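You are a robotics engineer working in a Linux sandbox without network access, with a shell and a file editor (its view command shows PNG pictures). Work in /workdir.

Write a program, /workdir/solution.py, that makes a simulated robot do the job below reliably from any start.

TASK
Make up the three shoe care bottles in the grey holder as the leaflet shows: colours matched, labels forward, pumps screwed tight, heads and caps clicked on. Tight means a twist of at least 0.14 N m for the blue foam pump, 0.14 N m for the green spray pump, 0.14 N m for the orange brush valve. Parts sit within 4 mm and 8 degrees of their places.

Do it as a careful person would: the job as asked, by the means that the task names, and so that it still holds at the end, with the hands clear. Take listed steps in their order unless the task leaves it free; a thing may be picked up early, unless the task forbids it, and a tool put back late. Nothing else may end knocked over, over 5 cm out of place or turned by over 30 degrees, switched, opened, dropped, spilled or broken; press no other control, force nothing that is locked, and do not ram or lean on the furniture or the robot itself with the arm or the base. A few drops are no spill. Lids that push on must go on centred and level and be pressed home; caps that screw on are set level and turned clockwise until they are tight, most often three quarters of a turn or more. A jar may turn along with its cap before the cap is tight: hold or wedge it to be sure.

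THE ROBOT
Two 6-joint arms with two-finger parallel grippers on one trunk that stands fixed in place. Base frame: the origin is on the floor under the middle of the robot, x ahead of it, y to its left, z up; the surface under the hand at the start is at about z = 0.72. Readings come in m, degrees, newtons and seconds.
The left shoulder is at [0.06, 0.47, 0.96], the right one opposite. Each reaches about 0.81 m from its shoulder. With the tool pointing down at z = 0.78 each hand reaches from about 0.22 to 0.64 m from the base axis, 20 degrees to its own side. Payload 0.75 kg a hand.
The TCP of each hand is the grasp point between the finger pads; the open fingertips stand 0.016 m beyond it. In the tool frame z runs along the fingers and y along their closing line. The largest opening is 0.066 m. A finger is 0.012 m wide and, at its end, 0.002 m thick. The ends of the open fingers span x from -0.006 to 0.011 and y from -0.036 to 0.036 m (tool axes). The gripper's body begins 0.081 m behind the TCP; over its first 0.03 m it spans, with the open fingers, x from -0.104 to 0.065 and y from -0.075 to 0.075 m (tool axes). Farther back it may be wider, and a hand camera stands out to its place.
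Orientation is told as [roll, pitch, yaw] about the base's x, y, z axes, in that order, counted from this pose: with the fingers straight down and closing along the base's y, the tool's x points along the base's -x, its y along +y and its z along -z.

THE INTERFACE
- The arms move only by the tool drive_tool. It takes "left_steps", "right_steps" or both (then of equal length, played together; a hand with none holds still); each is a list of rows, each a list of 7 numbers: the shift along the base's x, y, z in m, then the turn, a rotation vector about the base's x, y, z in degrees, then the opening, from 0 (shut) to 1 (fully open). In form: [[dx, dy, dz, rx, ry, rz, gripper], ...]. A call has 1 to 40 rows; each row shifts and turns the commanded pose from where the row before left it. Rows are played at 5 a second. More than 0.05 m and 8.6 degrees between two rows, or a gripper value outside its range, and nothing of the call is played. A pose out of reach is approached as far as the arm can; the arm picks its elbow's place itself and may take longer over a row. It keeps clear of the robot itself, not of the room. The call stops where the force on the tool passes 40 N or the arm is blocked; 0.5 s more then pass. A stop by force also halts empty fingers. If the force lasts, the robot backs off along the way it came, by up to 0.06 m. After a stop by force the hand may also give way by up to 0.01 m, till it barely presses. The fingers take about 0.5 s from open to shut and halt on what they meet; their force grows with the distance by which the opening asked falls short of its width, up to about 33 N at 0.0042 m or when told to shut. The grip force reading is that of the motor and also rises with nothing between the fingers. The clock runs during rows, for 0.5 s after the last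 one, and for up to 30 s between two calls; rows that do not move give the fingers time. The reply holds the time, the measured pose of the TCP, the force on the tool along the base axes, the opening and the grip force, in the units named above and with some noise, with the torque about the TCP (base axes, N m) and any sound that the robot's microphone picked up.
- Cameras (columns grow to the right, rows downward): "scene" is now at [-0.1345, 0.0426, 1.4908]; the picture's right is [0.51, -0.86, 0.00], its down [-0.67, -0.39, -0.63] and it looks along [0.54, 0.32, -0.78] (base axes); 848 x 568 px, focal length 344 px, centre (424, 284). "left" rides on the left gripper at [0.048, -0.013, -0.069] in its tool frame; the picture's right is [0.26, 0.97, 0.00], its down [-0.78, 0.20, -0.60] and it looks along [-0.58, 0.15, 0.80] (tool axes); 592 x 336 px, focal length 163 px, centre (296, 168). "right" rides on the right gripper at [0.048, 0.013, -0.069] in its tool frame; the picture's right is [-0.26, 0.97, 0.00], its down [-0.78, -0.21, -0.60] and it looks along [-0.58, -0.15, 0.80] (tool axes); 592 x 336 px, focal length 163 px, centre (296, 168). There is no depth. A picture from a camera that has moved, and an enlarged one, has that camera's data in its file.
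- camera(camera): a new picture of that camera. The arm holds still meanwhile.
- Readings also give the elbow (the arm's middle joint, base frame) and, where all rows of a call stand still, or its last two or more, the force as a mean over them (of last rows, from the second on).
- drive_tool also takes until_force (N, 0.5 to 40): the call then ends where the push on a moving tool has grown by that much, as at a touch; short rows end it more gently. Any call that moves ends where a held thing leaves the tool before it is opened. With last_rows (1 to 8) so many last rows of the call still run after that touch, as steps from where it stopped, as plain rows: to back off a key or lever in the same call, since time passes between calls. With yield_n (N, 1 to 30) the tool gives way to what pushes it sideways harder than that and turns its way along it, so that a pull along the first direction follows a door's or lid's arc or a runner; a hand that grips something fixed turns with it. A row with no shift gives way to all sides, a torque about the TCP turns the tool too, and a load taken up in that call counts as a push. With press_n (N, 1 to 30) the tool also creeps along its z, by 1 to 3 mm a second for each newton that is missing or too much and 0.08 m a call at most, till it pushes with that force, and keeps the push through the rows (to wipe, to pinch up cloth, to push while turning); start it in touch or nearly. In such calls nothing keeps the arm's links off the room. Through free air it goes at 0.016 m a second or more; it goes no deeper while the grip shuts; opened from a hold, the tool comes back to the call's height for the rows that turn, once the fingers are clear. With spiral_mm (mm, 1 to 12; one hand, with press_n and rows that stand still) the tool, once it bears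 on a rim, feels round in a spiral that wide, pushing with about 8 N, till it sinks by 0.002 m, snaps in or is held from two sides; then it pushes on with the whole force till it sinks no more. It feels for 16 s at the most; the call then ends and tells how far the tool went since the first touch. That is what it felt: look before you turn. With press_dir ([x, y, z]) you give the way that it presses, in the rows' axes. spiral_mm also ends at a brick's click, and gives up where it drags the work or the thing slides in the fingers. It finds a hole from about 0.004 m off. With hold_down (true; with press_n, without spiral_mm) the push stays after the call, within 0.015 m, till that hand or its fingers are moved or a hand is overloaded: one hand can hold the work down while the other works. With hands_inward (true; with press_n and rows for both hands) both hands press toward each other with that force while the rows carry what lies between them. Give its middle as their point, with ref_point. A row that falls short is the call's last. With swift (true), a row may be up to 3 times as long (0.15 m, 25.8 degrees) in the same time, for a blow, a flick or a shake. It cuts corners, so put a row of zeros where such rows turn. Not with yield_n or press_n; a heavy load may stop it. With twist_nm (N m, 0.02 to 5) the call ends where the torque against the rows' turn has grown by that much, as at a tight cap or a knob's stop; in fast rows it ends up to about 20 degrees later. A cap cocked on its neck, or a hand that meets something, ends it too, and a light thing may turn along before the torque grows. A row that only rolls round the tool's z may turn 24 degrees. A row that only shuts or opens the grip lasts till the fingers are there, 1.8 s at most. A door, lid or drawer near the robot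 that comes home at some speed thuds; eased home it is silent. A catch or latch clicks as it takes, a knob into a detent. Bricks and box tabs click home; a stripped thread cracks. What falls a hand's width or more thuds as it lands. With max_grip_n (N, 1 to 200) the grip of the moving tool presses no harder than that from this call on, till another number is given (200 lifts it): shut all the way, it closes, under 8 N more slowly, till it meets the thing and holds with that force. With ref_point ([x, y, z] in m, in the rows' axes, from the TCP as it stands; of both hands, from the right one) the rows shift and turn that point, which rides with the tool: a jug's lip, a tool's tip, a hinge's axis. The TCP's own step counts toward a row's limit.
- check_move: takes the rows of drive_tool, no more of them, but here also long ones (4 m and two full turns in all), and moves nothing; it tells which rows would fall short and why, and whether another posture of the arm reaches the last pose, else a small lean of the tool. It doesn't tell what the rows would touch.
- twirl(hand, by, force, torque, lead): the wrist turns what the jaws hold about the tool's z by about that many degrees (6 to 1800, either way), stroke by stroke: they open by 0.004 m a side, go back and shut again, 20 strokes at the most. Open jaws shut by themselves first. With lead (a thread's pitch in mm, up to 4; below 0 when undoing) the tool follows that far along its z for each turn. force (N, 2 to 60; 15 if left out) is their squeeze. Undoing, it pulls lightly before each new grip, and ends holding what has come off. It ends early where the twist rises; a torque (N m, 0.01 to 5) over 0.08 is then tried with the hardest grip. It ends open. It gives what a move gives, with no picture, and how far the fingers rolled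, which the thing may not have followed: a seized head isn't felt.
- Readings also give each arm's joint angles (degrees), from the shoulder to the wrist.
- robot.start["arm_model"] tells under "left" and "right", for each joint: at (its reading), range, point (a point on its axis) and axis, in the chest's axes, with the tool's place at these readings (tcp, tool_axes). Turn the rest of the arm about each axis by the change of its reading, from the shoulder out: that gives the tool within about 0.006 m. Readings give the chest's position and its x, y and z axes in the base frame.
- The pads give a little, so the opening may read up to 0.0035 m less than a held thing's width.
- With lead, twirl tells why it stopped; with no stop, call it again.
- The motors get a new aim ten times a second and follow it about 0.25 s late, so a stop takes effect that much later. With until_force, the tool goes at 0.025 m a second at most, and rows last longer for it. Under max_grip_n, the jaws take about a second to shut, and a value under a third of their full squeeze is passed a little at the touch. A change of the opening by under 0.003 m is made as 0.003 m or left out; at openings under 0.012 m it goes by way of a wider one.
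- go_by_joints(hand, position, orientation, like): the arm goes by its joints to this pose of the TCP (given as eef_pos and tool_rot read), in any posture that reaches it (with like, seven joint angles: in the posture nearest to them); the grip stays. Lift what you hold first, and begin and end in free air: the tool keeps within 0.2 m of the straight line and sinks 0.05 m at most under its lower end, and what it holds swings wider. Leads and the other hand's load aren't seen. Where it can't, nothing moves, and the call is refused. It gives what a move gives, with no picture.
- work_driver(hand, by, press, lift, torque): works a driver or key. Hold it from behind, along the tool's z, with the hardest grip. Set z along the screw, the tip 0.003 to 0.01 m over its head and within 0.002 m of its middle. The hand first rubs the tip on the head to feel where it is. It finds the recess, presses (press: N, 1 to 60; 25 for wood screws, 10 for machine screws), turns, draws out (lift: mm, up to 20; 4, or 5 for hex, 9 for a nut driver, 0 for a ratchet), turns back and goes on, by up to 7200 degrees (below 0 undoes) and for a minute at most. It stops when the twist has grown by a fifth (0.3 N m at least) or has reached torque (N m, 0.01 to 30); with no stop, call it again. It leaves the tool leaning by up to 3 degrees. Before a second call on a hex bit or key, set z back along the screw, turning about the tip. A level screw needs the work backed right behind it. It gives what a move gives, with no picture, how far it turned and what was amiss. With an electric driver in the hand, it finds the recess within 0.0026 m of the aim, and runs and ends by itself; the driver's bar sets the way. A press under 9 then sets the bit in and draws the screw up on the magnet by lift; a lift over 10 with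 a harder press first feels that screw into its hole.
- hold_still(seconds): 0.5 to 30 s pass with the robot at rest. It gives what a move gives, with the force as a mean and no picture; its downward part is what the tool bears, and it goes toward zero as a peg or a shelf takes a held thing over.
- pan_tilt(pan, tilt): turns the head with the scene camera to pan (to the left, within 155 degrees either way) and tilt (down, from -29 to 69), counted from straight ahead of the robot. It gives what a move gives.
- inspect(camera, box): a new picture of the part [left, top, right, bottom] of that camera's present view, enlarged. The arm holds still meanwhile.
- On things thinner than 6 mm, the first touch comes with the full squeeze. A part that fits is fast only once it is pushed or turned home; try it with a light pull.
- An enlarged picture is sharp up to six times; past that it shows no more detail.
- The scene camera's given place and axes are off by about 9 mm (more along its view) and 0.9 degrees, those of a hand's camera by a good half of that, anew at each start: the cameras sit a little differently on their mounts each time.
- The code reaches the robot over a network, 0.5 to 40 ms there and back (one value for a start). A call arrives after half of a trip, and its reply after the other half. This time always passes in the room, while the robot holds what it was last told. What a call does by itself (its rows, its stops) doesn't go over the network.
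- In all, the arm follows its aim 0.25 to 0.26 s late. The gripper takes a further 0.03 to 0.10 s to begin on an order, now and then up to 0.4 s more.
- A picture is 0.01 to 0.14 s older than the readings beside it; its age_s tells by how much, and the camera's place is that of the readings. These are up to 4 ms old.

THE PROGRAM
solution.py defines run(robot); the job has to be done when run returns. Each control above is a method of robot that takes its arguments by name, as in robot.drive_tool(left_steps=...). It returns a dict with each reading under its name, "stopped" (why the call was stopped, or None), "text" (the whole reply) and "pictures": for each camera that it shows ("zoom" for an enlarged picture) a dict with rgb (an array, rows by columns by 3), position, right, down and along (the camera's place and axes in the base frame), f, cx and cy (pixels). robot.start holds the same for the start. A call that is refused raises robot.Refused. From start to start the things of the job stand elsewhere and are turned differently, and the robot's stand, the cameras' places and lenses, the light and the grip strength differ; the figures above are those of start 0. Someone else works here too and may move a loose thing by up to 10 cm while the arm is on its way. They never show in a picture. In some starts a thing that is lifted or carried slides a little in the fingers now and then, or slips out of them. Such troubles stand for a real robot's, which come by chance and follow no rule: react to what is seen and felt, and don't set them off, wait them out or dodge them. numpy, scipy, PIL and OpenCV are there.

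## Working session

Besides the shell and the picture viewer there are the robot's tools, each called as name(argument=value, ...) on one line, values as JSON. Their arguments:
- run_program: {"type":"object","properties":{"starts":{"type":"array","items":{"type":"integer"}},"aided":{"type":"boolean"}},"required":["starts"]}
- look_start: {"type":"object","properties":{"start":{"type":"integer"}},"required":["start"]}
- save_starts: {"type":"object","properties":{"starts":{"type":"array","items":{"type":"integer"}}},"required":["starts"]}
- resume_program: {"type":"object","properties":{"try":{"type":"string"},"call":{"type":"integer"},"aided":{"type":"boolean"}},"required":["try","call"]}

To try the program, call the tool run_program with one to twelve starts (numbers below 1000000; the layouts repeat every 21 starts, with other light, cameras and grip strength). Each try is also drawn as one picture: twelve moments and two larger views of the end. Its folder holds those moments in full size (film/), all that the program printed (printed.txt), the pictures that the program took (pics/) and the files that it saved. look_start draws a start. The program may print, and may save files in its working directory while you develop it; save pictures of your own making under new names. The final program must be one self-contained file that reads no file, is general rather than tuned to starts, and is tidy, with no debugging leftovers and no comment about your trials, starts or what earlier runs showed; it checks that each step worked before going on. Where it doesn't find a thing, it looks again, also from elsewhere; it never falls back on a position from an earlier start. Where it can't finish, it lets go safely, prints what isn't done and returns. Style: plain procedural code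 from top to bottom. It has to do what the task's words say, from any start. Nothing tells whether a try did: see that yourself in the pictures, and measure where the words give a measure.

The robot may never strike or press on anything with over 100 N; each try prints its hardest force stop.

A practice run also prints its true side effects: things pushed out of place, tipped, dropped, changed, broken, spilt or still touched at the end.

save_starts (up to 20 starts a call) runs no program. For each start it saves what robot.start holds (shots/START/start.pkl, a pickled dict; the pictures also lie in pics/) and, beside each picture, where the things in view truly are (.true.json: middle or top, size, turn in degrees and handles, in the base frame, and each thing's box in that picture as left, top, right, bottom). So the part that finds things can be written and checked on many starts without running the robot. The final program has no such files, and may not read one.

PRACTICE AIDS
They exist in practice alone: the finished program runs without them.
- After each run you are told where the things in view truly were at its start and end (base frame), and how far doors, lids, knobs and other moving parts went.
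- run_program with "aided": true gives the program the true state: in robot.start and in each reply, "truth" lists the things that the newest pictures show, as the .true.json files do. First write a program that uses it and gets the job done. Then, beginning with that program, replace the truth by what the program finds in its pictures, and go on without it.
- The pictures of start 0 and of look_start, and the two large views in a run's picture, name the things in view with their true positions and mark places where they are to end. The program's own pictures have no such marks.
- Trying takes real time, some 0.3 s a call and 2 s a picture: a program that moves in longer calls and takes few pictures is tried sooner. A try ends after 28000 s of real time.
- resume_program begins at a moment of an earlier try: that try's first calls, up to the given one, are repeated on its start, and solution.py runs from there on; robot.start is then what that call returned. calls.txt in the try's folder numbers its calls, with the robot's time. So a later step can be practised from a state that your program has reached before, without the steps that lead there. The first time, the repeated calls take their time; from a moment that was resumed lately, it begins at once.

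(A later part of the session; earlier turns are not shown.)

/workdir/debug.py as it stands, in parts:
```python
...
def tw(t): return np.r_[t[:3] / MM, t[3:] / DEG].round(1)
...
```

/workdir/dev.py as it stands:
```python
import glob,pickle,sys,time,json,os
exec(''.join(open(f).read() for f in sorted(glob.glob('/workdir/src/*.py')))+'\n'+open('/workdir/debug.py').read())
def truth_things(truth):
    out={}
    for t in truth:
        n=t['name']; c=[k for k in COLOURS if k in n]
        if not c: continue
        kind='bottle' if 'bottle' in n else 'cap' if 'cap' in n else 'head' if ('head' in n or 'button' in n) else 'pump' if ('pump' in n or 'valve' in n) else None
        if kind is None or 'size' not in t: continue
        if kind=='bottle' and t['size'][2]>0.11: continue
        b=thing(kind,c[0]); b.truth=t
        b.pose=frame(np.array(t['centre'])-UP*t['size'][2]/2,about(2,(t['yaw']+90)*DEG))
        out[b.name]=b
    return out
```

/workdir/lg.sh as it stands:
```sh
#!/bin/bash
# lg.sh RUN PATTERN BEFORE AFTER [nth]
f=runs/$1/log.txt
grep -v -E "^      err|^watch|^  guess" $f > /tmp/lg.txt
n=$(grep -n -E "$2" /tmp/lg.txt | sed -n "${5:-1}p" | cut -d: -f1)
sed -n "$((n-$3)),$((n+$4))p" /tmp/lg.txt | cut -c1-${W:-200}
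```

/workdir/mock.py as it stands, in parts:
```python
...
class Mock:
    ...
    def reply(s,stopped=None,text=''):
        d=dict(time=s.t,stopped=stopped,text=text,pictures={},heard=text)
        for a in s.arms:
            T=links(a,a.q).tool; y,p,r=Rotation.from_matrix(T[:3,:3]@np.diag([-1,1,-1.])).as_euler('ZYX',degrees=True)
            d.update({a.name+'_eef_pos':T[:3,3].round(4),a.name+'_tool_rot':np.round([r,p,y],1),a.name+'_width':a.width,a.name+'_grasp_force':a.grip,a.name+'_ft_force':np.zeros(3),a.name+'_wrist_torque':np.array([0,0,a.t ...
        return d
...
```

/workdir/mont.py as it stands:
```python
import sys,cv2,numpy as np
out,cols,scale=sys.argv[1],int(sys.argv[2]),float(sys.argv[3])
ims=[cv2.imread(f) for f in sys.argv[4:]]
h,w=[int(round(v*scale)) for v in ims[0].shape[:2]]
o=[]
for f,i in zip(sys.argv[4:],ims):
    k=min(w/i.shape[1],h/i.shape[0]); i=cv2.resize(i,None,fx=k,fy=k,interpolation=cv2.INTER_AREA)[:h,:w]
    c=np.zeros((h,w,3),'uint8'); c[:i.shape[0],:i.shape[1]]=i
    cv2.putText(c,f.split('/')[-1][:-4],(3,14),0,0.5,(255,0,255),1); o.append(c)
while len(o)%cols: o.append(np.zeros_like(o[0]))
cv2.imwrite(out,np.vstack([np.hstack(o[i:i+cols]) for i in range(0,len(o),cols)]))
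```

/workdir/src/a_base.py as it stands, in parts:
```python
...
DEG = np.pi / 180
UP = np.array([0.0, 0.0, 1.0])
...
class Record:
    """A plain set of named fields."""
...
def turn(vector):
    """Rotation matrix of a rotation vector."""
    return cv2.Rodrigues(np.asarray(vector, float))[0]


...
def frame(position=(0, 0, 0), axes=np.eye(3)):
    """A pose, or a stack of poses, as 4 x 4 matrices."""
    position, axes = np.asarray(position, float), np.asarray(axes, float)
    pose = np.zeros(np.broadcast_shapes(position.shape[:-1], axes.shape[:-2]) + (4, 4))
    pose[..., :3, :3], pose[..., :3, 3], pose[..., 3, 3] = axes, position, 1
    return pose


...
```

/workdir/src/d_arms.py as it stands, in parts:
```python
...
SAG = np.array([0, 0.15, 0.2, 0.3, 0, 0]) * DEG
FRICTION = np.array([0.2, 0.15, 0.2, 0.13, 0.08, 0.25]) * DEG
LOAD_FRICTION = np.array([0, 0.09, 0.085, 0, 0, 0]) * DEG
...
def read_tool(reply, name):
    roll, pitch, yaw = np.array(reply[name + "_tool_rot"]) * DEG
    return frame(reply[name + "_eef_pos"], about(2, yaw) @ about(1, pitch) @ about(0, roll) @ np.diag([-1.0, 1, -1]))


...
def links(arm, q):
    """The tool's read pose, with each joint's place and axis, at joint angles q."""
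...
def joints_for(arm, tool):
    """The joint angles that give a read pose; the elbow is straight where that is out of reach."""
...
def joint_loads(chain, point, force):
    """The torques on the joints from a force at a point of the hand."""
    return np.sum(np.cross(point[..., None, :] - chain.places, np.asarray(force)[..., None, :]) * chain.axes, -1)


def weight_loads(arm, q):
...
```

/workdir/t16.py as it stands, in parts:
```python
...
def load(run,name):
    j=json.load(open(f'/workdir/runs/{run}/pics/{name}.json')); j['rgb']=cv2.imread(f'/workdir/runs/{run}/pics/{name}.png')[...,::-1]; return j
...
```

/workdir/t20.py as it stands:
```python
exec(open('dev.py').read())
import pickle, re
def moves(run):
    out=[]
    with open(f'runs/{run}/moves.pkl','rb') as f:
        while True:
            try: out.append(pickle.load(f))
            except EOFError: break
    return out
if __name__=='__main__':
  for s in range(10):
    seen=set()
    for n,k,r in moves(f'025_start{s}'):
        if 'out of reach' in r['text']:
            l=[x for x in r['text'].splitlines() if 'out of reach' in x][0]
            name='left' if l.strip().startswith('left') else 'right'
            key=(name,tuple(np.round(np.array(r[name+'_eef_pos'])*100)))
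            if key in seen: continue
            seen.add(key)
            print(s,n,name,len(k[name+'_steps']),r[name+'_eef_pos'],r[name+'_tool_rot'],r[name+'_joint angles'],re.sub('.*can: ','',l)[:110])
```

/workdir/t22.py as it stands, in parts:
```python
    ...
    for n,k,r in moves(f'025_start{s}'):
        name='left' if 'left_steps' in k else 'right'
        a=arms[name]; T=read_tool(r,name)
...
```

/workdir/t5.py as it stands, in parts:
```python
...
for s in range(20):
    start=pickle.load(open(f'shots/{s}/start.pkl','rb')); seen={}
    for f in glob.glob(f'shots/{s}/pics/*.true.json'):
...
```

```bash
cd /workdir && ./lg.sh 025_start0 "TROUBLE the fingers met" 18 0; echo; ./lg.sh 025_start6 "TROUBLE the fingers met" 18 0;  echo; ./lg.sh 025_start8 "TROUBLE the fingers met" 18 0; echo; ./lg.sh 025_start4 "TROUBLE the fingers missed" 18 0
```

```text
TRUTH stock bB[-0.5 -0.3 -0.5]y2 gB[-0.6 -0.2 -0.4]y-0 oB[-0.5 0.6 -0.4]y-0 bP[-0.6 -0.3 -0.5] gP[-0.5 -1.2 1.6] oP[-0.6 -0.1 0.6] bH[-0.3 -0.3 -0.1] gH[-0.3 0.2 -0.1] oH[-0.5 0.1 0] bC[-0.1 -0.5 -0] 
CHECKPOINT 426 stock
PLAN green pump left cost 1.2 final  w 35.2 lean 20 70 t 701.5
  #427  710.8 l 33 [272.7 -25.7 807] w55.6 g 0.0 F [-0.4 -0.1 -0.1] T [0 -0.01 0.01]  
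FIT 73 l[-0.6 0.5 1.2 -0 -0 -0.1] r[-0 0 0.8 0.2 -0.3 0.1]  R:37/37 gP:271/340
room 10.7 10.7 opening 55.7
  #430  712.4 l  8 [281.9 -30.9 780.9] w55.6 g 0.1 F [-0.4 3.5 0.3] T [0.05 0.03 -0.01]   left hand out of reach, approached as far as the arm can: row 4 (row 4: the arm would meet the robot's body; s
FIT 74 l[-0.3 0 0.1 -0 -0 -0.1] r[-0.1 0.1 -0 -0 -0.1 0]  gP:274/350
room 10.7 10.7 opening 55.7
  #433  713.4 l  4 [282.2 -30.9 781.3] w55.6 g 0.1 F [-1.6 3.4 0.7] T [0.03 0.03 -0.01]   left hand out of reach, approached as far as the arm can: row 1 (row 1: the arm would meet the robot's body; s
  #434  714.1 l  4 [282.2 -31 781.3] w55.6 g 0.1 F [-0.9 2.8 1.3] T [0.02 -0.01 0]   left hand out of reach, approached as far as the arm can: row 1 (row 1: the arm would meet the robot's body; short 
  #435  714.9 l  4 [282.3 -31.1 781.4] w55.6 g 0.0 F [0 3.1 1.1] T [0.02 0.02 -0.02]   left hand out of reach, approached as far as the arm can: row 1 (row 1: the arm would meet the robot's body; shor
  #436  715.6 l 10 [282.4 -31.2 781.4] w55.6 g 0.0 F [0 2.3 1.2] T [0.03 0.05 -0.02]   left hand out of reach, approached as far as the arm can: row 1 (row 1: the arm would meet the robot's body; shor
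  #437  716.3 l  4 [282.5 -31.3 781.5] w55.6 g 0.1 F [-0.5 2.2 1.2] T [0.03 0.02 0]   left hand out of reach, approached as far as the arm can: row 1 (row 1: the arm would meet the robot's body; short
  #438  717.0 l  4 [282.6 -31.4 781.5] w55.6 g 0.1 F [-1.3 3 1.2] T [0 0.02 0.01]   left hand out of reach, approached as far as the arm can: row 1 (row 1: the arm would meet the robot's body; short b
  #439  717.8 l  4 [282.7 -31.4 781.5] w55.6 g 0.0 F [-0.7 1.2 -0.7] T [0.04 0.01 0]   left hand out of reach, approached as far as the arm can: row 1 (row 1: the arm would meet the robot's body; shor
at grip [-10.9 6 33.8 0.1 -0.1 -0.3]
  #440  719.9 l  8 [265.7 -21.4 840.4] w55.6 g 0.1 F [0.2 0.1 -1.3] T [-0.08 0.02 0]  
TROUBLE the fingers met something at the green pump

PINCH orange pump 5.6 None
PLAN orange pump left cost 3.9 relay pinch w 26.0 lean 41 4 t 164.6
  #78  178.9 l 35 [553.1 85 814.5] w47.1 g 0.0 F [-2.2 1.8 1.1] T [0 -0.02 -0.01]  
FIT 16 l[-0.2 -1.5 -1 0 0.2 -0.1]  Ho:75/87 bB:29/29 oP:117/146 oP[1.5 0 0 0 -0 1.5]
room 7.7 7.7 opening 46.5
  #80  181.5 l 10 [583.1 77.9 770.7] w47.1 g 0.0 F [0.8 0.2 -0.2] T [0.04 -0.03 -0.02]  
FIT 17 l[0.9 0.1 0.1 0.1 0.2 0]  Ho:45/50 oP:91/152 oP[1.4 1 0 -0 0 -3.2]
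  refit orange pump 30 0.60 [0 0 0 0 0 0] 35 0.63 [0.5 0.1 -0 -0 0 -0.6] 23 0.63 [0.4 0.1 -0 -0 0 -0.6]
room 7.7 9.8 opening 46.5
  #82  183.3 l  4 [585.2 80 770.7] w47.1 g 0.0 F [-0.1 0.1 -0.6] T [0.02 -0.04 -0.01]  
  #83  184.6 l  4 [586.5 79.8 772.1] w47.1 g 0.1 F [0.9 -0.9 -0.2] T [0.03 -0.03 -0.02]  
  #84  185.9 l  4 [586.7 79.9 772] w47.1 g 0.0 F [2.7 -3 -0.6] T [0.01 0 0]  
  #85  187.8 l  7 [594.7 82.7 761.9] w47.1 g 0.0 F [-2.2 1.3 0.5] T [-0.02 -0.04 -0.02]  
  #86  189.1 l  4 [593.6 82 759.9] w47.1 g 0.0 F [1.1 -1.8 -1.2] T [0.03 0.02 0.01]  
  #87  190.4 l  4 [593.6 81.4 759.2] w47.1 g 0.0 F [1.8 -1.1 -1.8] T [0.02 0.02 0]  
  #88  191.8 l  4 [592.8 81.3 757.4] w47.1 g 0.0 F [1.5 -1 -1.5] T [-0.01 -0.04 0.04]  
at grip [-1.5 1.6 -2.7 -0.7 0.7 0.8]
  #89  194.5 l 11 [555.6 85 813.7] w47.1 g 0.0 F [1.3 -0.1 -0.5] T [-0.03 -0.02 0]  
TROUBLE the fingers met something at the orange pump

CHECKPOINT 30 stock
PINCH orange pump 5.6 None
PLAN orange pump left cost 4.0 relay pinch w 26.0 lean 5 4 t 73.4
  #31   94.3 l 38 [517.4 162.9 826.4] w47.0 g 0.0 F [-1.2 -0.1 -0.6] T [0 -0.01 0]  
FIT 8 l[-1.3 -0.6 1 0.1 -0.2 0.1] s[-0.1 -0.1 0 0 -0 -0] Ho:659/693 R:30/45 bB:151/159 oB:10/10 oP:206/208 bH:10/23 gH:46/46 bC:27/28 oC:30/30 bC[0 -0.9 0 -0 -0 0]
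room 7.9 8.3 opening 46.5
  #34   97.3 l  9 [510.9 163.1 776.2] w47.0 g 0.0 F [1.5 -1.4 -0.8] T [0 0.05 -0.03]  
FIT 9 l[-0.2 0 0.1 0 0.1 0] s[-0 -0.1 0 0 -0 0] Ho:595/651 bB:139/152 oB:2/2 oP:230/231 bH:9/23 gH:42/42 bC:21/22 oC:24/25 oC[-0.4 1.1 0 -0 0 0]
room 7.9 8.2 opening 46.5
  #37   99.2 l  4 [511.9 160.8 777.5] w47.0 g 0.1 F [0.7 -1.1 -0.5] T [-0.03 -0.01 0.06]  
  #38  100.5 l  4 [511.5 160.2 778] w47.0 g 0.0 F [3.3 -2.3 -1] T [0.04 0.05 0.06]  
  #39  101.8 l  4 [510.2 161.4 779.5] w47.0 g 0.1 F [-3.3 1.9 0.3] T [-0.04 -0.02 -0.04]  
  #40  103.7 l  7 [506.9 159.6 761.5] w47.0 g 0.1 F [1.5 -0.4 0.1] T [0.04 0.01 0.01]  
  #41  105.1 l  4 [507.2 159.3 764.5] w47.0 g 0.0 F [0.3 -1.1 -0.5] T [0.02 0 0.02]  
  #42  106.4 l  4 [507.9 158.7 764.7] w47.0 g 0.1 F [2.1 -1.2 0.6] T [0.01 0.05 0.03]  
  #43  107.8 l  4 [504.9 160.5 759.5] w47.0 g 0.0 F [0.1 0.1 0.1] T [0.01 -0.01 0.02]  
at grip [-3.2 -0 -3.9 0.4 1 -0.1]
  #44  110.6 l 11 [518.6 162.8 831.5] w47.0 g 0.1 F [-1.3 0.3 0.5] T [-0.01 0.03 0]  
TROUBLE the fingers met something at the orange pump

TRUTH stock bB[-0.5 0.7 -0.4]y-0 gB[-0 0.8 -0.5]y1 oB[-0.4 0.5 -0.4]y0 bP[-1.3 -0.5 0.6] gP[-0.8 0.3 1.6] oP[-0.4 -1.1 1.6] bH[-0.3 -1 -0.1] gH[-0.3 0.1 -0.1] oH[-0.3 0.2 0] bC[-0.1 0.3 -0] gC[-0.3 -0
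CHECKPOINT 298 stock
PINCH blue pump 4.7 None
PLAN blue pump right cost 5.0 relay pinch w 4.4 lean 51 28 t 454.2
  #299  476.0 r 45 [484.1 -263.4 803.7] w20.3 g 0.0 F [0.8 -0.6 0.1] T [-0.03 -0.05 0.02]  
  #300  477.6 r 45 [483 -265.3 791.7] w20.3 g 0.1 F [-0.1 -0.6 0.2] T [0.01 -0.01 0.02]  
FIT 56 r[0.2 1.6 -0.1 0.1 -0.5 0.1] s[-0 0 0 -0 -0 -0] Ho:33/34 R:253/265 oB:12/12 bP:176/217 oC:2/9
room 6.8 6.8 opening 20.4
  #303  480.6 r 10 [516.1 -248.7 756.7] w20.3 g 0.0 F [-0.2 0.1 -0.4] T [0 -0.02 -0.02]  
FIT 57 r[-0 0.1 0.4 -0 -0 -0] s[-0 0 0 0 -0 0] Ho:33/34 R:176/182 oB:12/12 bP:167/230 oP:22/26
room 6.8 6.5 opening 20.4
  #306  482.5 r  4 [516.1 -248.6 757] w20.3 g 0.1 F [-1 0.3 -0.7] T [-0.06 -0.03 -0.03]  
  #307  484.4 r  7 [526.2 -245.6 747.7] w20.3 g 0.1 F [0 0.5 -0.1] T [0 0.03 0.03]  
  #308  485.8 r  4 [525.9 -245.2 747.6] w20.3 g 0.0 F [-1.1 -0.3 0] T [0.04 -0.01 0.01]  
at grip [-0 -0.4 1.4 -0.1 0 -0.2]
  #309  487.3 r  4 [525.4 -244.8 747.5] w0.0 g 23.2 F [0 -0.3 0.2] T [0 -0.04 0.01] {'max_grip_n': 200} 
  #310  489.1 r  4 [526.2 -245.4 747.6] w20.0 g 0.0 F [0.3 0.6 0] T [0 0 0.05]  
  #311  491.8 r 11 [487 -263.8 794.1] w20.0 g 0.1 F [-0.3 0.1 0.7] T [-0.04 0.04 -0.03]  
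TROUBLE the fingers missed the blue pump
```

```bash
cd /workdir && grep -A1 -E "^  #(43[4-7]|44[1-5]) " runs/025_start3/log.txt | grep err; echo; grep -A1 -E "^  #(3[4-9]|4[0-3]) " runs/025_start8/log.txt | grep err; echo;  grep -A1 -E "^  #(8[0-8]) " runs/025_start6/log.txt | grep err; for s in 0 3 4 6 7 9; do echo "s$s"; grep err runs/025_start$s/log.txt | awk 'NR%60==0' | sed -E 's/.*\] \[([^]]*)\]$/[\1]/' | tr '\n' ' '; echo; done
```

```text
      err [-0.2 0.6 -0.98 0.17 0.9 0.34] way [-1 1 -1 1 1 -1] [0.6 -1 -1.2] [1.49 0.98 1.07 1.19 1.05 0.94]
      err [-0.1 0.13 -1.04 0.16 0.48 0.22] way [1 -1 0 0 0 0] [2.2 1.2 4.8] [1.49 0.98 1.07 1.19 1.05 0.94]
      err [0.01 0.79 -0.27 0.19 0.32 0.06] way [0 1 1 1 0 0] [-2 -0.4 -7.2] [1.49 0.98 1.07 1.19 1.05 0.94]
      err [-0.01 0.06 0.01 0.33 -0.06 0.04] way [0 -1 0 -1 0 0] [-0.4 0.7 -0.3] [1.49 0.98 1.07 1.19 1.05 0.94]
      err [-0.18 1 -1.19 0.07 0.71 0.07] way [-1 1 -1 1 1 -1] [1.1 -0.8 -4.3] [1.49 0.98 1.07 1.19 1.05 0.94]
      err [-0.11 0.5 -0.83 -0.19 1.2 -0.08] way [1 -1 1 0 0 0] [-0.7 -1.9 -1.7] [1.49 0.98 1.07 1.19 1.05 0.94]
      err [0.03 0.87 -1.27 0 1.25 0.01] way [0 1 -1 1 0 0] [-1.6 0.1 -2.9] [1.49 0.98 1.07 1.19 1.05 0.94]
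      err [-0.12 0.18 -1.16 -0.13 0.76 -0.1] way [-1 -1 -1 0 0 0] [2.1 -0.1 4.3] [1.49 0.98 1.07 1.19 1.05 0.94]
      err [-0.15 0.94 -0.6 -0.14 0.94 -0.17] way [1 1 1 0 0 0] [-1.3 -3 -7.7] [1.49 0.98 1.07 1.19 1.05 0.94]

      err [0.14 0.07 0.26 0.13 -0.23 0.21] way [-1 1 1 -1 -1 -1] [0.3 1.9 -2] [0.82 1.1 1.07 0.92 1.01 0.87]
      err [0.03 0 0.03 0.03 -0.4 -0.18] way [-1 -1 0 0 0 0] [1.3 -0.3 -0.2] [0.83 1.1 0.89 0.93 1.01 1.02]
      err [-0.05 0.17 -0.31 0.04 -0.1 -0] way [-1 -1 1 0 0 0] [1 -1 -0.2] [0.83 1.1 0.89 0.93 1.05 1.04]
      err [0.01 -0.04 -0.19 0.07 0.41 0.07] way [0 -1 1 0 0 0] [-0.1 0.4 1.3] [0.83 1.14 0.98 0.93 1.05 1.04]
      err [-0.14 0.39 -0.37 0.02 0.31 -0.07] way [-1 1 1 -1 -1 1] [-1.2 -0.9 -2] [0.83 1.13 1 0.93 1.04 1.04]
      err [-0.13 -0.15 0.02 -0.04 0.17 0] way [1 -1 0 0 0 0] [-1 -1.1 1.4] [0.83 1.13 1 0.93 1.04 1.04]
      err [-0.15 0.1 -0.24 -0.05 0.01 0.01] way [1 0 0 0 0 0] [-0.1 -1.8 0.2] [0.83 1.13 1 0.93 1.04 1.04]
      err [-0.14 0.32 0.09 -0.11 0.35 0.05] way [1 1 0 0 0 0] [-3.4 0 -3.5] [0.83 1.13 1 0.93 1.04 1.04]

      err [-0.05 0.34 -0.47 -0.59 0.2 0.66] way [1 1 -1 -1 1 1] [-0.3 -1.1 -1.7] [1.2 0.87 0.58 1.03 0.98 0.93]
      err [-0.14 0.15 0.17 0.64 -0.31 -0.86] way [1 -1 1 0 0 0] [-0.7 -0.9 -1.8] [1.27 0.81 0.54 0.73 0.95 0.52]
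      err [0.01 0.2 -0.29 -0.08 -0.14 0.12] way [0 -1 1 1 0 0] [0.8 -1.1 -0.3] [1.35 0.89 0.5 0.65 0.94 0.5]
      err [-0 0.22 -0.32 0.02 -0.12 0.07] way [0 -1 1 1 0 0] [0.9 -1 -0.4] [1.35 0.97 0.64 0.69 0.94 0.51]
      err [0.24 -0.42 0.34 -0.63 0.26 0.33] way [1 1 -1 -1 -1 1] [0.1 2.9 1.8] [1.35 1.01 0.72 0.68 0.94 0.51]
      err [0.15 -0.26 0.42 -0.43 0.08 0.25] way [-1 1 -1 0 0 0] [-0.8 2.3 -0.2] [1.35 1.01 0.72 0.68 0.94 0.51]
      err [0.13 -0.14 0.39 -0.22 -0.13 -0.14] way [-1 1 -1 0 0 0] [-0.7 1.7 -0.9] [1.35 1.01 0.72 0.68 0.94 0.51]
      err [0.03 0.07 0.54 0.46 -0.32 -0.86] way [-1 0 -1 0 0 0] [-1.4 1.6 -3.4] [1.35 1.01 0.72 0.68 0.94 0.51]
s0
[0.73 1.01 1.07 0.99 1.13 0.74] [1.15 0.94 0.93 0.87 1.06 0.91] [1.26 0.9 1.32 0.99 0.94 0.88] [1.51 1.72 1.8 1.68 1.18 1.8] 
s3
[1.2 0.91 0.6 1.18 0.96 0.97] [1.58 0.86 0.57 1.08 1.01 0.78] [1.49 0.98 1.07 1.19 1.05 0.94] [1.64 0.96 1.16 0.69 0.96 0.76] [1.25 0.87 1.05 1.27 0.84 0.85] [1.76 0.95 0.77 0.5 0.95 0.53] [1.8 1 0.77 0.77 1.14 0.69] [1.19 0.63 0.5 0.51 1.38 1.22] [1.03 0.53 0.5 1.1 1 0.51] [1.28 0.94 1.18 0.56 1.41 0.7] 
s4
[1.32 0.95 0.59 0.93 0.88 1.24] [1.49 0.92 0.93 0.63 1.13 0.94] [1.71 0.76 0.5 1.07 1.35 1.06] [1.57 0.77 0.72 0.86 1.24 1.32] [1.6 0.77 1.24 1.5 0.69 1.44] [1.42 0.87 0.5 0.9 0.98 1.37] [1.29 0.93 0.65 0.5 0.78 1.25] [1.24 0.78 0.88 1.24 0.89 1.4] [1.35 0.84 0.55 1.32 0.99 0.84] [1.05 0.97 0.72 1.13 1.28 1.05] [1.4 0.97 0.74 0.81 1.06 1.41] 
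s6
[1.78 0.99 0.82 0.5 0.74 0.81] [1.58 0.86 0.56 1.12 0.62 1.17] [0.85 0.99 1.33 0.63 1 0.57] [1.58 0.88 0.72 1.04 0.58 0.95] [1.55 0.81 0.74 1.12 0.62 0.96] [1.02 1.01 0.97 1.07 1.04 0.75] [0.54 1.02 0.75 1.29 1.04 0.85] [1.09 0.65 0.6 1.3 0.69 0.87] [1.07 0.93 0.78 0.56 1.21 0.58] 
s7
[1.2 1.02 0.61 0.88 1.04 0.79] [1.29 0.92 0.59 0.9 0.98 0.74] [1.29 0.94 0.52 0.94 1.07 0.77] [1.35 0.91 0.66 1.45 1.09 1.11] [1.1 0.82 0.64 1.34 1.1 1.11] [1 0.85 1.02 1.76 1.14 1.57] [0.5 0.75 0.5 1.66 1.32 1.62] [0.63 0.72 0.5 1.28 1.32 0.69] 
s9
[1.54 0.97 0.51 1.08 0.95 1.16] [0.98 0.98 0.71 0.88 0.99 1.26] [1.24 1.06 1.1 0.8 0.99 1.43] [1.24 0.78 0.88 0.84 1.17 1.16] [0.87 0.92 0.5 0.72 1.29 0.87] [0.89 0.7 0.51 1.66 0.97 1.13] [1.35 1 0.58 0.64 0.85 1.07] [1.36 1.02 1.08 0.78 1.04 1.26] 
```

```bash
cd /workdir && python3 mont.py v/a.png 1 1 runs/025_start4/fit056.jpg runs/025_start4/fit057.jpg
```

```text
(no output)
```

View /workdir/v/a.png

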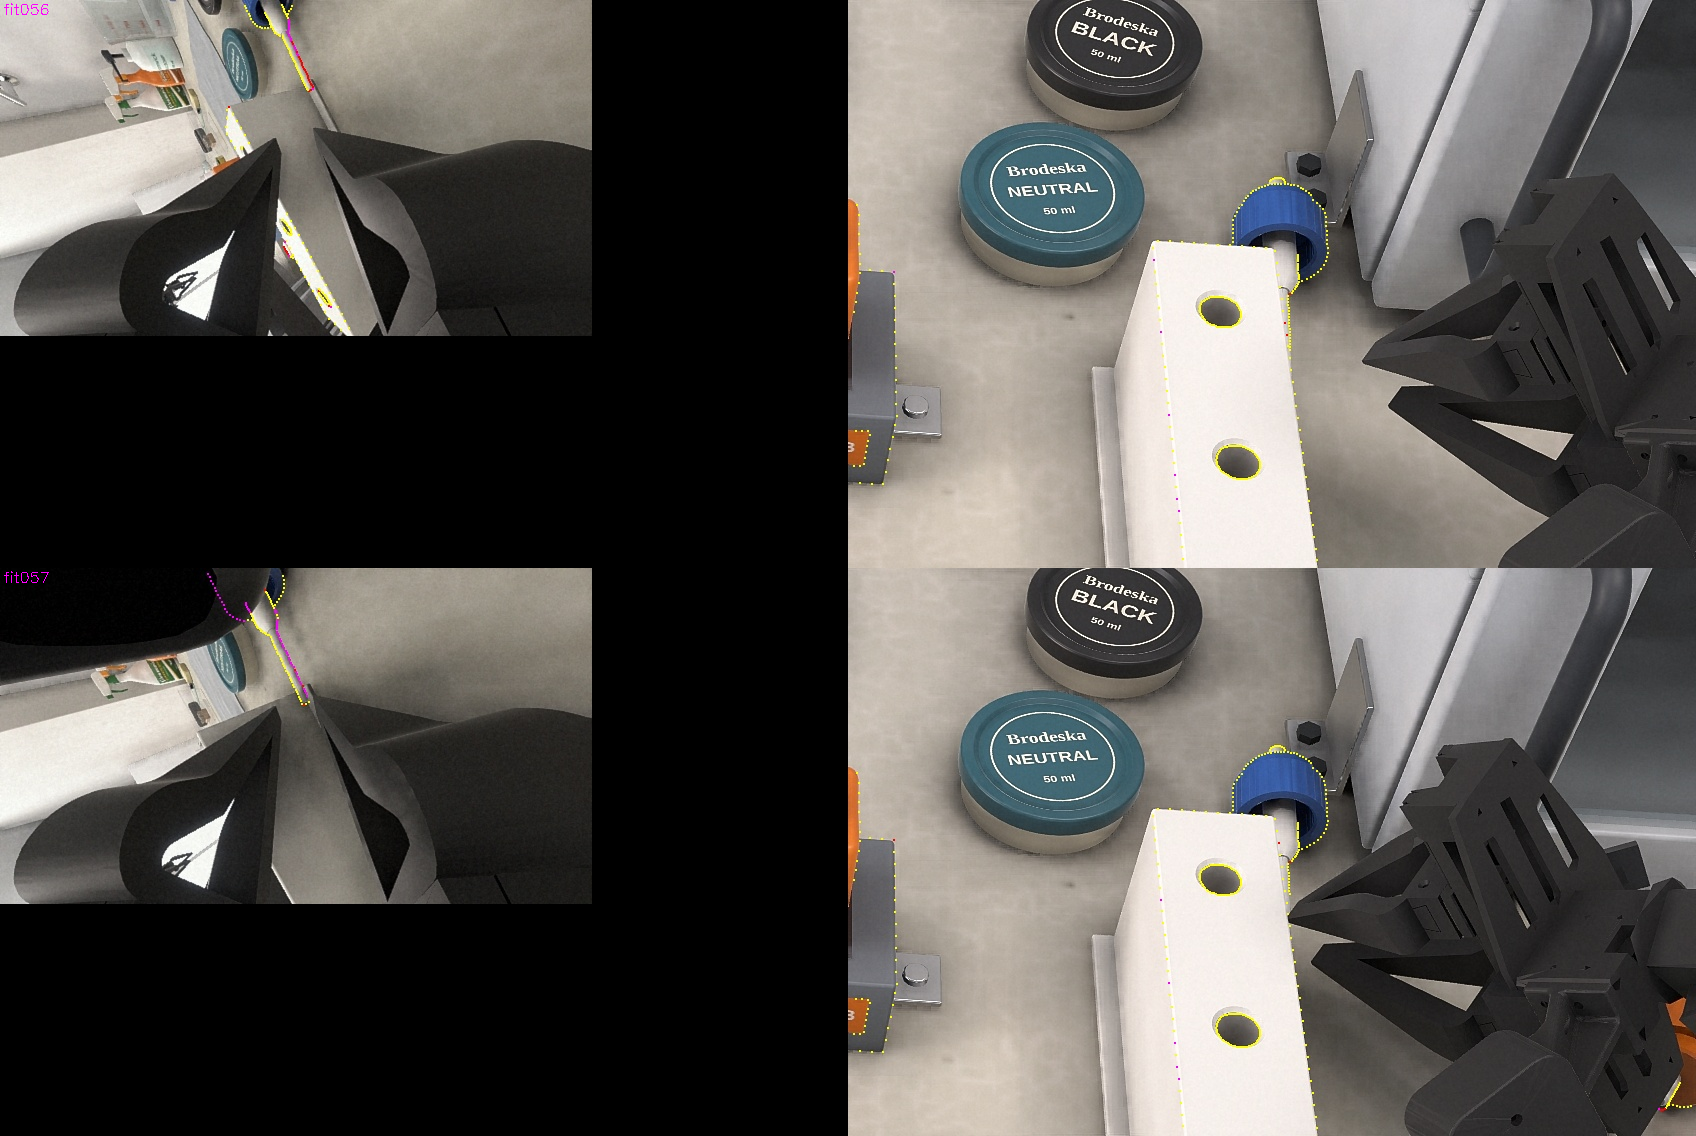

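```bash
cd /workdir
cat > t24.py <<'EOF'
exec(open('t20.py').read().replace("__name__=='__main__'","False"))
arms={n:Record(name=n,side=s,shoulder=np.array([0.06,0.47*s,0.96]),load=None) for n,s in (('left',1),('right',-1))}
data=[]
for s in range(10):
    st=pickle.load(open(f'shots/{s}/start.pkl','rb'))
    cmd={n:read_tool(st,n) for n in arms}; seg={n:0 for n in arms}; prev={n:read_tool(st,n) for n in arms}
    for n,k,r in moves(f'025_start{s}'):
        name='left' if 'left_steps' in k else 'right'
        rows=np.array(k[name+'_steps']); P=[cmd[name]]
        for row in rows: P.append(frame(P[-1][:3,3]+row[:3],turn(row[3:6]*DEG)@P[-1][:3,:3]))
        T=read_tool(r,name); bad=bool(r['stopped']) or 'out of reach' in r['text']
        data.append(Record(s=s,n=n,name=name,seg=seg[name],P=np.array(P),T=T,prev=prev[name],bad=bad,F=np.array(r[name+'_ft_force']),Tq=np.array(r[name+'_wrist_torque']),w=r[name+'_width'],g=r[name+'_grasp_force'],opt={a:b for a,b in k.items() if 'steps' not in a},t=r['time'],stopped=r['stopped']))
        cmd[name]=P[-1]; prev[name]=T
        if bad: cmd[name]=T; seg[name]+=1
pickle.dump(data,open('servo.pkl','wb'))
print(len(data))
import collections
print(collections.Counter((d.s,d.name,d.seg) for d in data).most_common(40))
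print([r['text'] for n,k,r in moves('025_start3') if r['stopped']][0])
EOF
OMP_NUM_THREADS=1 python3 t24.py
```

```text
4799
[((4, 'left', 5), 390), ((3, 'right', 4), 299), ((7, 'left', 0), 280), ((9, 'right', 2), 194), ((6, 'right', 1), 190), ((6, 'left', 0), 187), ((6, 'right', 0), 186), ((8, 'left', 0), 165), ((7, 'left', 3), 149), ((0, 'left', 0), 146), ((9, 'right', 0), 145), ((4, 'right', 0), 137), ((3, 'left', 1), 136), ((3, 'left', 0), 133), ((4, 'right', 1), 131), ((3, 'right', 0), 128), ((4, 'left', 0), 124), ((9, 'left', 0), 115), ((6, 'left', 2), 106), ((7, 'right', 0), 92), ((3, 'right', 3), 91), ((5, 'left', 5), 90), ((7, 'left', 2), 87), ((9, 'right', 1), 81), ((9, 'left', 1), 80), ((0, 'left', 9), 70), ((5, 'right', 0), 68), ((5, 'left', 1), 67), ((5, 'left', 4), 67), ((6, 'left', 1), 64), ((8, 'left', 1), 64), ((7, 'left', 1), 55), ((4, 'left', 4), 51), ((0, 'right', 0), 44), ((5, 'left', 0), 22), ((9, 'left', 2), 22), ((3, 'right', 1), 21), ((2, 'left', 0), 19), ((8, 'right', 0), 19), ((3, 'right', 2), 18)]
time: 654.0
left_eef_pos: [0.281, 0.5, 1.0309]
left_tool_rot: [0.0, -0.3, 0.2]
left_ft_force: [-0.2, -0.3, -0.3]
left_wrist_torque: [-0.01, -0.02, -0.03]
left_width: 0.0659
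left_grasp_force: 0.0
left_joint angles: [-7.7, -25.8, 0.0, 120.7, 0.0, 84.9, -7.5]
left_elbow: [-0.0161, 0.46, 1.256]
right_eef_pos: [0.513, -0.0174, 0.8289]
right_tool_rot: [-2.6, -27.7, 71.3]
right_ft_force: [-2.3, -2.7, -0.4]
right_wrist_torque: [0.09, -0.19, -0.01]
right_width: 0.0324
right_grasp_force: 25.8
right_joint angles: [41.6, 50.9, 0.0, 57.9, 15.2, 46.5, -37.3]
right_elbow: [0.2619, -0.2911, 1.103]
right joints allow a turn about the tool's z of: [210.0, -130.0]
chest position: [-0.0, 0.0001, 0.96]
chest axes: [[1.0, 0.0, -0.0001], [0.0, 1.0, 0.0], [0.0001, 0.0, 1.0]]
head pan, tilt: [6.0, 52.0]
stopped in row 7 (right hand): the torque grew by the amount asked; the commanded pose is now the measured one
```

```bash
cd /workdir && cat > t25.py <<'EOF'
exec(open('dev.py').read())
from scipy.optimize import least_squares
import collections
data=pickle.load(open('servo.pkl','rb'))
arms={n:Record(name=n,side=s,shoulder=np.array([0.06,0.47*s,0.96]),load=None) for n,s in (('left',1),('right',-1))}
groups=collections.defaultdict(list)
for d in data:
    if d.bad or d.opt or len(d.P)<5: continue
    a=arms[d.name]
    d.q=joints_for(a,d.T); d.q0=joints_for(a,d.prev)
    qc=joints_for(a,d.P[-4:]); 
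    if np.abs(qc[2]-qc[0]).max()>1e-5 or np.abs(qc[3]-qc[2]).max()<1e-5: continue
    d.lead=qc[2]-qc[3]; d.tau=weight_loads(a,d.q)
    d.bottle=abs(d.w-0.0417)<0.0012 and d.g>15
    if d.bottle: d.tau=d.tau+joint_loads(links(a,d.q),d.T[:3,3],-1.2*UP)
    if np.abs(d.F).max()>3.5: continue
    groups[d.s,d.name,d.seg].append(d)
groups={k:v for k,v in groups.items() if len(v)>30}
def qcmd(name,P,o):
    return joints_for(arms[name],frame(P[:,:3,3]+o[:3],P[:,:3,:3]@turn(o[3:])))
out=[]
for k,v in sorted(groups.items()):
    P=np.array([d.P[-2] for d in v]); q=np.array([d.q for d in v]); tau=np.array([d.tau for d in v]); lead=np.array([d.lead for d in v]); mv=q-np.array([d.q0 for d in v])
    sg=np.sign(lead)*(np.abs(lead)>0.04*DEG); ok=(sg*mv>0.25*DEG)
    def res(x,full=False):
        e=q-qcmd(k[1],P,x[:6])-x[6:12]*tau+x[12:18]*sg*(FRICTION+LOAD_FRICTION*np.abs(tau))
        if full: return e
        return np.r_[(e/DEG)[ok],(x[6:12]-SAG)/DEG*np.array([9,.3,.3,.3,.3,9])]
    r=least_squares(res,np.r_[np.zeros(6),SAG,np.ones(6)],loss='soft_l1',f_scale=0.1,x_scale=np.r_[[1e-3]*12,[.1]*6])
    e=res(r.x,True)
    print(k,len(v),'off',tw(r.x[:6]),'sag',r.x[6:12]/DEG,'fr',r.x[12:],'sd',np.array([1.48*np.median(np.abs(e[ok[:,j],j]))/DEG for j in range(6)]))
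    out.append((k,v,r.x,e,ok,sg,mv,tau,q))
pickle.dump(out,open('servo2.pkl','wb'))
EOF
OMP_NUM_THREADS=1 python3 t25.py
```

```text
(0, 'left', 0) 102 off [1 -1 5 0.1 -0.9 0.1] sag [0 0.17 0.2 0.71 0.32 0] fr [1.26 0.96 1.09 0.26 1.56 0.75] sd [0.16 0.11 0.15 0.13 0.11 0.27]
(0, 'left', 9) 47 off [5.2 -6.3 11.1 -0.8 1.3 -0.8] sag [0 0.18 0.16 0.66 0.2 0] fr [1.18 0.94 0.72 0.94 1.28 0.89] sd [0.18 0.15 0.13 0.07 0.14 0.17]
(3, 'left', 0) 99 off [1.8 -1 12.3 1.1 -1 -0] sag [-0 0.17 0.26 0.89 0.87 -0] fr [1.01 0.92 0.61 0.74 -0.11 0.83] sd [0.09 0.12 0.29 0.17 0.27 0.14]
(3, 'left', 1) 102 off [3.8 -4 15.1 0.5 -1.7 -0.3] sag [0 0.16 0.19 0.81 0.86 0] fr [0.99 0.82 0.45 0.82 0.56 0.48] sd [0.09 0.18 0.35 0.14 0.28 0.24]
(3, 'right', 0) 89 off [1.2 1.5 7.6 -0.7 -0.9 0] sag [0 0.17 0.23 0.49 0.19 0] fr [1.31 0.95 0.86 0.61 0.75 0.79] sd [0.14 0.15 0.19 0.12 0.19 0.2]
(3, 'right', 3) 59 off [4.6 3.9 15.5 0.7 -1.7 -0.1] sag [0 0.16 0.22 0.31 0.43 -0] fr [1.52 0.99 0.92 0.88 1.01 0.8] sd [0.06 0.1 0.16 0.1 0.2 0.14]
(3, 'right', 4) 226 off [3.2 2.3 17 -1.3 -0.6 0.1] sag [-0 0.18 0.18 0.82 0.58 -0] fr [1.39 0.99 0.75 0.31 1.64 0.93] sd [0.12 0.32 0.34 0.18 0.21 0.27]
(4, 'left', 0) 88 off [-0.3 -0.3 9.8 1.1 -0.9 -0.1] sag [-0 0.18 0.14 0.53 0.08 -0] fr [1.24 0.88 0.55 0.72 1.52 0.94] sd [0.09 0.15 0.2 0.16 0.2 0.18]
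(4, 'left', 4) 33 off [-1.2 -7.3 6.4 0.2 -0.9 -1.1] sag [0 0.2 0.18 0.49 0.43 0] fr [0.95 1.14 0.81 0.54 0.43 0.47] sd [0.23 0.18 0.21 0.11 0.15 0.2]
(4, 'left', 5) 347 off [4.9 -3.2 17.9 -1.7 -1 0.4] sag [0 0.18 0.16 1.03 0.87 0] fr [1.16 0.98 0.57 0.43 1.53 0.88] sd [0.12 0.29 0.52 0.21 0.26 0.32]
(4, 'right', 0) 93 off [-0.2 1.4 6.9 -0.7 -1.1 0.1] sag [0 0.19 0.09 0.84 0.66 0] fr [1.62 0.98 0.71 1.16 2.09 1.52] sd [0.18 0.2 0.36 0.19 0.31 0.27]
(4, 'right', 1) 97 off [3.2 3 17.3 -1.2 -0.9 0] sag [-0 0.18 0.17 0.73 0.38 0] fr [1.44 0.93 0.87 0.73 1.46 0.97] sd [0.14 0.14 0.27 0.24 0.17 0.22]
(5, 'left', 1) 55 off [-2.8 -7.2 9.5 -1.4 0.6 -0.1] sag [0 0.19 0.12 0.46 0.03 0] fr [1.3 0.99 0.58 0.82 2.3 0.71] sd [0.1 0.19 0.24 0.13 0.18 0.11]
(5, 'left', 4) 46 off [-1 4 -0.6 0.4 0.2 0.6] sag [-0 0.19 0.16 0.85 0.35 0] fr [1.59 0.9 0.19 0.75 0.96 0.87] sd [0.06 0.19 0.37 0.13 0.18 0.2]
(5, 'left', 5) 47 off [3.9 -3.5 14.4 -0.5 -1.7 0.2] sag [0 0.16 0.18 0.71 0.73 -0] fr [1.31 0.98 0.79 0.63 0.52 1.02] sd [0.11 0.12 0.28 0.15 0.23 0.21]
(5, 'right', 0) 55 off [1.1 0.1 12.2 -1.2 -0.7 -0] sag [-0 0.17 0.19 1.03 0.16 0] fr [1.7 0.93 0.99 1.13 1.41 0.91] sd [0.11 0.15 0.26 0.18 0.19 0.24]
(6, 'left', 0) 150 off [1 -1.9 11.2 0.8 -1 0] sag [0 0.18 0.19 0.7 0.51 -0] fr [1.39 0.95 0.51 0.48 -0.26 1.1] sd [0.14 0.16 0.32 0.12 0.32 0.17]
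(6, 'left', 2) 84 off [2.6 -3.9 18.2 -1.5 -1.6 0.3] sag [-0 0.2 0.12 0.73 1.01 0] fr [1.26 0.97 0.27 0.96 2.54 0.87] sd [0.16 0.29 0.39 0.15 0.22 0.37]
(6, 'right', 0) 140 off [0.3 2 10.5 -1.3 -0.9 -0] sag [0 0.17 0.14 0.78 1.17 0] fr [0.88 0.88 0.85 0.38 0.75 0.63] sd [0.12 0.25 0.27 0.17 0.24 0.23]
(6, 'right', 1) 143 off [4.4 4 16.6 0.5 -1.7 -0.4] sag [0 0.17 0.14 0.27 0.47 -0] fr [1.12 0.88 0.49 1.11 2.14 0.55] sd [0.15 0.18 0.37 0.22 0.32 0.24]
(7, 'left', 0) 238 off [1.4 -0.1 9.2 0.7 -1.1 -0.1] sag [-0 0.19 0.13 0.32 0.18 0] fr [1.08 0.87 0.46 0.86 1.57 1.09] sd [0.09 0.18 0.28 0.15 0.2 0.18]
(7, 'left', 2) 45 off [3.3 -3.6 15.6 1.6 -0.3 -1.1] sag [-0 0.19 0.15 0.73 0.31 0] fr [1.06 0.86 0.79 1.19 0.95 1.41] sd [0.14 0.16 0.22 0.11 0.18 0.19]
(7, 'left', 3) 105 off [3.3 -3.7 17.1 0.8 -1.5 -0.6] sag [0 0.18 0.13 0.48 0.14 0] fr [0.5 0.92 0.24 0.92 2.95 0.68] sd [0.11 0.24 0.29 0.16 0.26 0.26]
(7, 'right', 0) 55 off [1.5 1.9 10.9 -1.1 -0.9 -0] sag [0 0.18 0.17 0.57 0.41 0] fr [1.14 1 0.68 0.89 1.46 0.8] sd [0.16 0.2 0.26 0.26 0.21 0.29]
(8, 'left', 0) 121 off [-0.8 0.8 7.9 0.8 -0.9 -0] sag [-0 0.18 0.17 0.57 0.31 0] fr [1 0.94 0.86 0.55 1.41 0.74] sd [0.09 0.17 0.23 0.11 0.12 0.18]
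(8, 'left', 1) 36 off [3 -2.4 10.7 1.5 -0.2 -0.5] sag [0 0.16 0.13 0.67 0.65 -0] fr [1.54 1.01 0.76 0.1 1.34 1.53] sd [0.09 0.15 0.27 0.09 0.18 0.14]
(9, 'left', 0) 91 off [1.6 -0.7 11.7 1 -1.1 -0] sag [-0 0.19 0.24 1.08 0.31 0] fr [1.22 0.99 0.52 1.33 1.26 1.14] sd [0.1 0.21 0.31 0.13 0.21 0.24]
(9, 'left', 1) 67 off [2.4 -2.9 15.5 -1.5 -1.4 -0.1] sag [0 0.17 0.19 1.16 1.15 0] fr [1.25 0.9 0.35 1.22 0.09 0.94] sd [0.19 0.17 0.36 0.2 0.19 0.28]
(9, 'right', 0) 100 off [0.9 2.5 6.1 -0.7 -0.8 0.1] sag [0 0.17 0.21 1.03 0.78 -0] fr [1.16 1.07 0.95 0.36 0.81 0.75] sd [0.22 0.16 0.3 0.23 0.16 0.31]
(9, 'right', 1) 48 off [2.8 1.9 16.2 -1.2 -1.5 -0.3] sag [0 0.19 0.06 0.73 -0.07 0] fr [1.06 1 0.81 0.11 0.55 0.9] sd [0.13 0.2 0.32 0.14 0.13 0.25]
(9, 'right', 2) 155 off [1.8 2.8 13.9 1.6 -0.2 -0.5] sag [-0 0.18 0.14 0.31 0.14 0] fr [1.06 1 0.76 0.29 1.58 0.67] sd [0.11 0.19 0.28 0.18 0.22 0.14]
```

```bash
cd /workdir && cat > t26.py <<'EOF'
exec(open('dev.py').read())
from scipy.optimize import least_squares
out=pickle.load(open('servo2.pkl','rb'))
arms={n:Record(name=n,side=s,shoulder=np.array([0.06,0.47*s,0.96]),load=None) for n,s in (('left',1),('right',-1))}
for k,v,x,e,ok,sg,mv,tau,q in out:
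    if len(v)<100: continue
    P=np.array([d.P[-2] for d in v]); qc=joints_for(arms[k[1]],P)
    def res(x,full=False):
        e=q-qc-x[:6]-x[6:12]*tau+x[12:18]*sg*(FRICTION+LOAD_FRICTION*np.abs(tau))
        if full: return e
        return np.r_[(e/DEG)[ok],(x[6:12]-SAG)/DEG*np.array([9,.3,.3,.3,.3,9])]
    r=least_squares(res,np.r_[np.zeros(6),SAG,np.ones(6)],loss='soft_l1',f_scale=0.1,x_scale=np.r_[[1e-3]*12,[.1]*6])
    e=res(r.x,True)
    print(k,len(v),'off',r.x[:6]/DEG,'sag',r.x[6:12]/DEG,'fr',r.x[12:],'sd',np.array([1.48*np.median(np.abs(e[ok[:,j],j]))/DEG for j in range(6)]))
EOF
OMP_NUM_THREADS=1 python3 t26.py
```

```text
(0, 'left', 0) 102 off [-0.26 -1.04 0.68 0.43 0.55 -0.47] sag [-0 0.29 -0.25 -2.01 -1.74 0] fr [1.42 1.16 0.75 -0.83 1.67 -0.32] sd [0.36 0.35 0.38 0.68 0.78 0.58]
(3, 'left', 1) 102 off [-0.28 -0.88 22.28 0.45 1.13 -0.47] sag [0 0.25 -7.05 3.9 5.58 0] fr [1.59 0.43 0.64 10.49 3.17 2.72] sd [0.3 0.83 1.43 3.45 1.5 1.66]
(3, 'right', 4) 226 off [-0.24 -0.17 0.42 0.92 2.59 0.6] sag [0 0.09 -0.58 6.07 1.41 0] fr [0.86 0.92 1.37 -0.01 4.29 6.27] sd [0.77 0.75 1.06 0.89 1.98 2.7]
(4, 'left', 5) 347 off [-0.24 -3.65 -1.3 4.06 2.9 1.29] sag [0 0.57 -0.25 30.81 -0.99 0] fr [1.88 1.18 0.47 1.17 0.68 16.14] sd [0.35 0.46 0.59 0.78 0.46 1.15]
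(6, 'left', 0) 150 off [0.02 -0.58 -10.53 0.01 1.29 0.04] sag [0 0.12 3.06 -0.8 -3.08 0] fr [1.01 0.92 0.24 0.18 -3.75 0.57] sd [0.24 0.51 1.11 0.68 1.2 0.71]
(6, 'right', 0) 140 off [-0.3 -1.11 2.57 1.48 1.88 -0.42] sag [0 0.29 -1.06 2.04 -0.74 0] fr [0.65 1.04 0.72 0.56 1.8 1.97] sd [0.25 0.66 0.72 0.29 1.06 0.95]
(6, 'right', 1) 143 off [0.05 -2.13 2.48 -0.47 1.3 0.25] sag [0 0.35 -1.08 -2.75 -0.79 0] fr [1.08 1.01 0.54 -0.73 0.13 0.1] sd [0.6 0.72 0.49 0.76 0.75 0.87]
(7, 'left', 0) 238 off [0.42 -0.84 -0.5 0.21 0.9 0.11] sag [0 0.21 0.07 -0.93 -0.64 0] fr [0.7 0.97 0.38 2.53 -1.29 -0.57] sd [0.44 0.36 0.54 1.24 0.84 1.05]
(7, 'left', 3) 105 off [0.2 -1.23 14.3 -0.76 1.29 -0.06] sag [0 0.29 -5.47 6.13 1.56 0] fr [0.55 0.35 -1.16 4.65 13.31 8.51] sd [0.48 1.09 2.12 1.32 2 2.25]
(8, 'left', 0) 121 off [0.18 -1.05 1.35 -1.23 0.72 0.95] sag [-0 0.2 -0.19 4.65 -0.78 0] fr [0.78 1.04 0.84 -1.05 -0.6 0.11] sd [0.76 0.51 0.75 0.85 0.62 0.85]
(9, 'right', 0) 100 off [-0.03 -1.56 0.19 -0.01 1.49 0.29] sag [0 0.37 -0.24 -0.91 3.92 -0] fr [0.93 1.05 0.28 -0.34 2.57 1.15] sd [0.18 0.54 1.14 0.89 0.61 0.71]
(9, 'right', 2) 155 off [0.62 -0.33 -1.23 -1.97 2.45 1.34] sag [-0 0.16 -0.17 18.69 -0.31 0] fr [1.22 1.17 0.77 -0.95 1.66 1.39] sd [0.33 0.49 0.47 1.07 0.76 1.3]
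```

```bash
cd /workdir && cat > t27.py <<'EOF'
exec(open('dev.py').read())
import matplotlib; matplotlib.use('Agg'); import matplotlib.pyplot as plt
out=pickle.load(open('servo2.pkl','rb'))
fig,ax=plt.subplots(4,6,figsize=(20,12))
E=np.vstack([o[3] for o in out]);OK=np.vstack([o[4] for o in out]);SG=np.vstack([o[5] for o in out]);MV=np.vstack([o[6] for o in out]);TAU=np.vstack([o[7] for o in out]);Q=np.vstack([o[8] for o in out])
F=np.array([d.F for o in out for d in o[1]]);L=np.array([d.lead for o in out for d in o[1]])
for j in range(6):
    m=OK[:,j]; c=np.where(SG[m,j]>0,'r','b')
    ax[0,j].scatter(np.abs(MV[m,j])/DEG,E[m,j]/DEG,c=c,s=3); ax[0,j].set_xscale('log')
    ax[1,j].scatter(TAU[m,j],E[m,j]/DEG,c=c,s=3)
    ax[2,j].scatter(Q[m,j]/DEG,E[m,j]/DEG,c=c,s=3)
    ax[3,j].scatter(np.arange(m.sum()),E[m,j]/DEG,c=c,s=3)
    for i in range(4): ax[i,j].set_ylim(-1.2,1.2)
plt.tight_layout(); plt.savefig('v/a.png',dpi=75)
EOF
OMP_NUM_THREADS=1 python3 t27.py
```

```text
Traceback (most recent call last):
  File "/workdir/t27.py", line 2, in <module>
    import matplotlib; matplotlib.use('Agg'); import matplotlib.pyplot as plt
    ^^^^^^^^^^^^^^^^^
ModuleNotFoundError: No module named 'matplotlib'
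```

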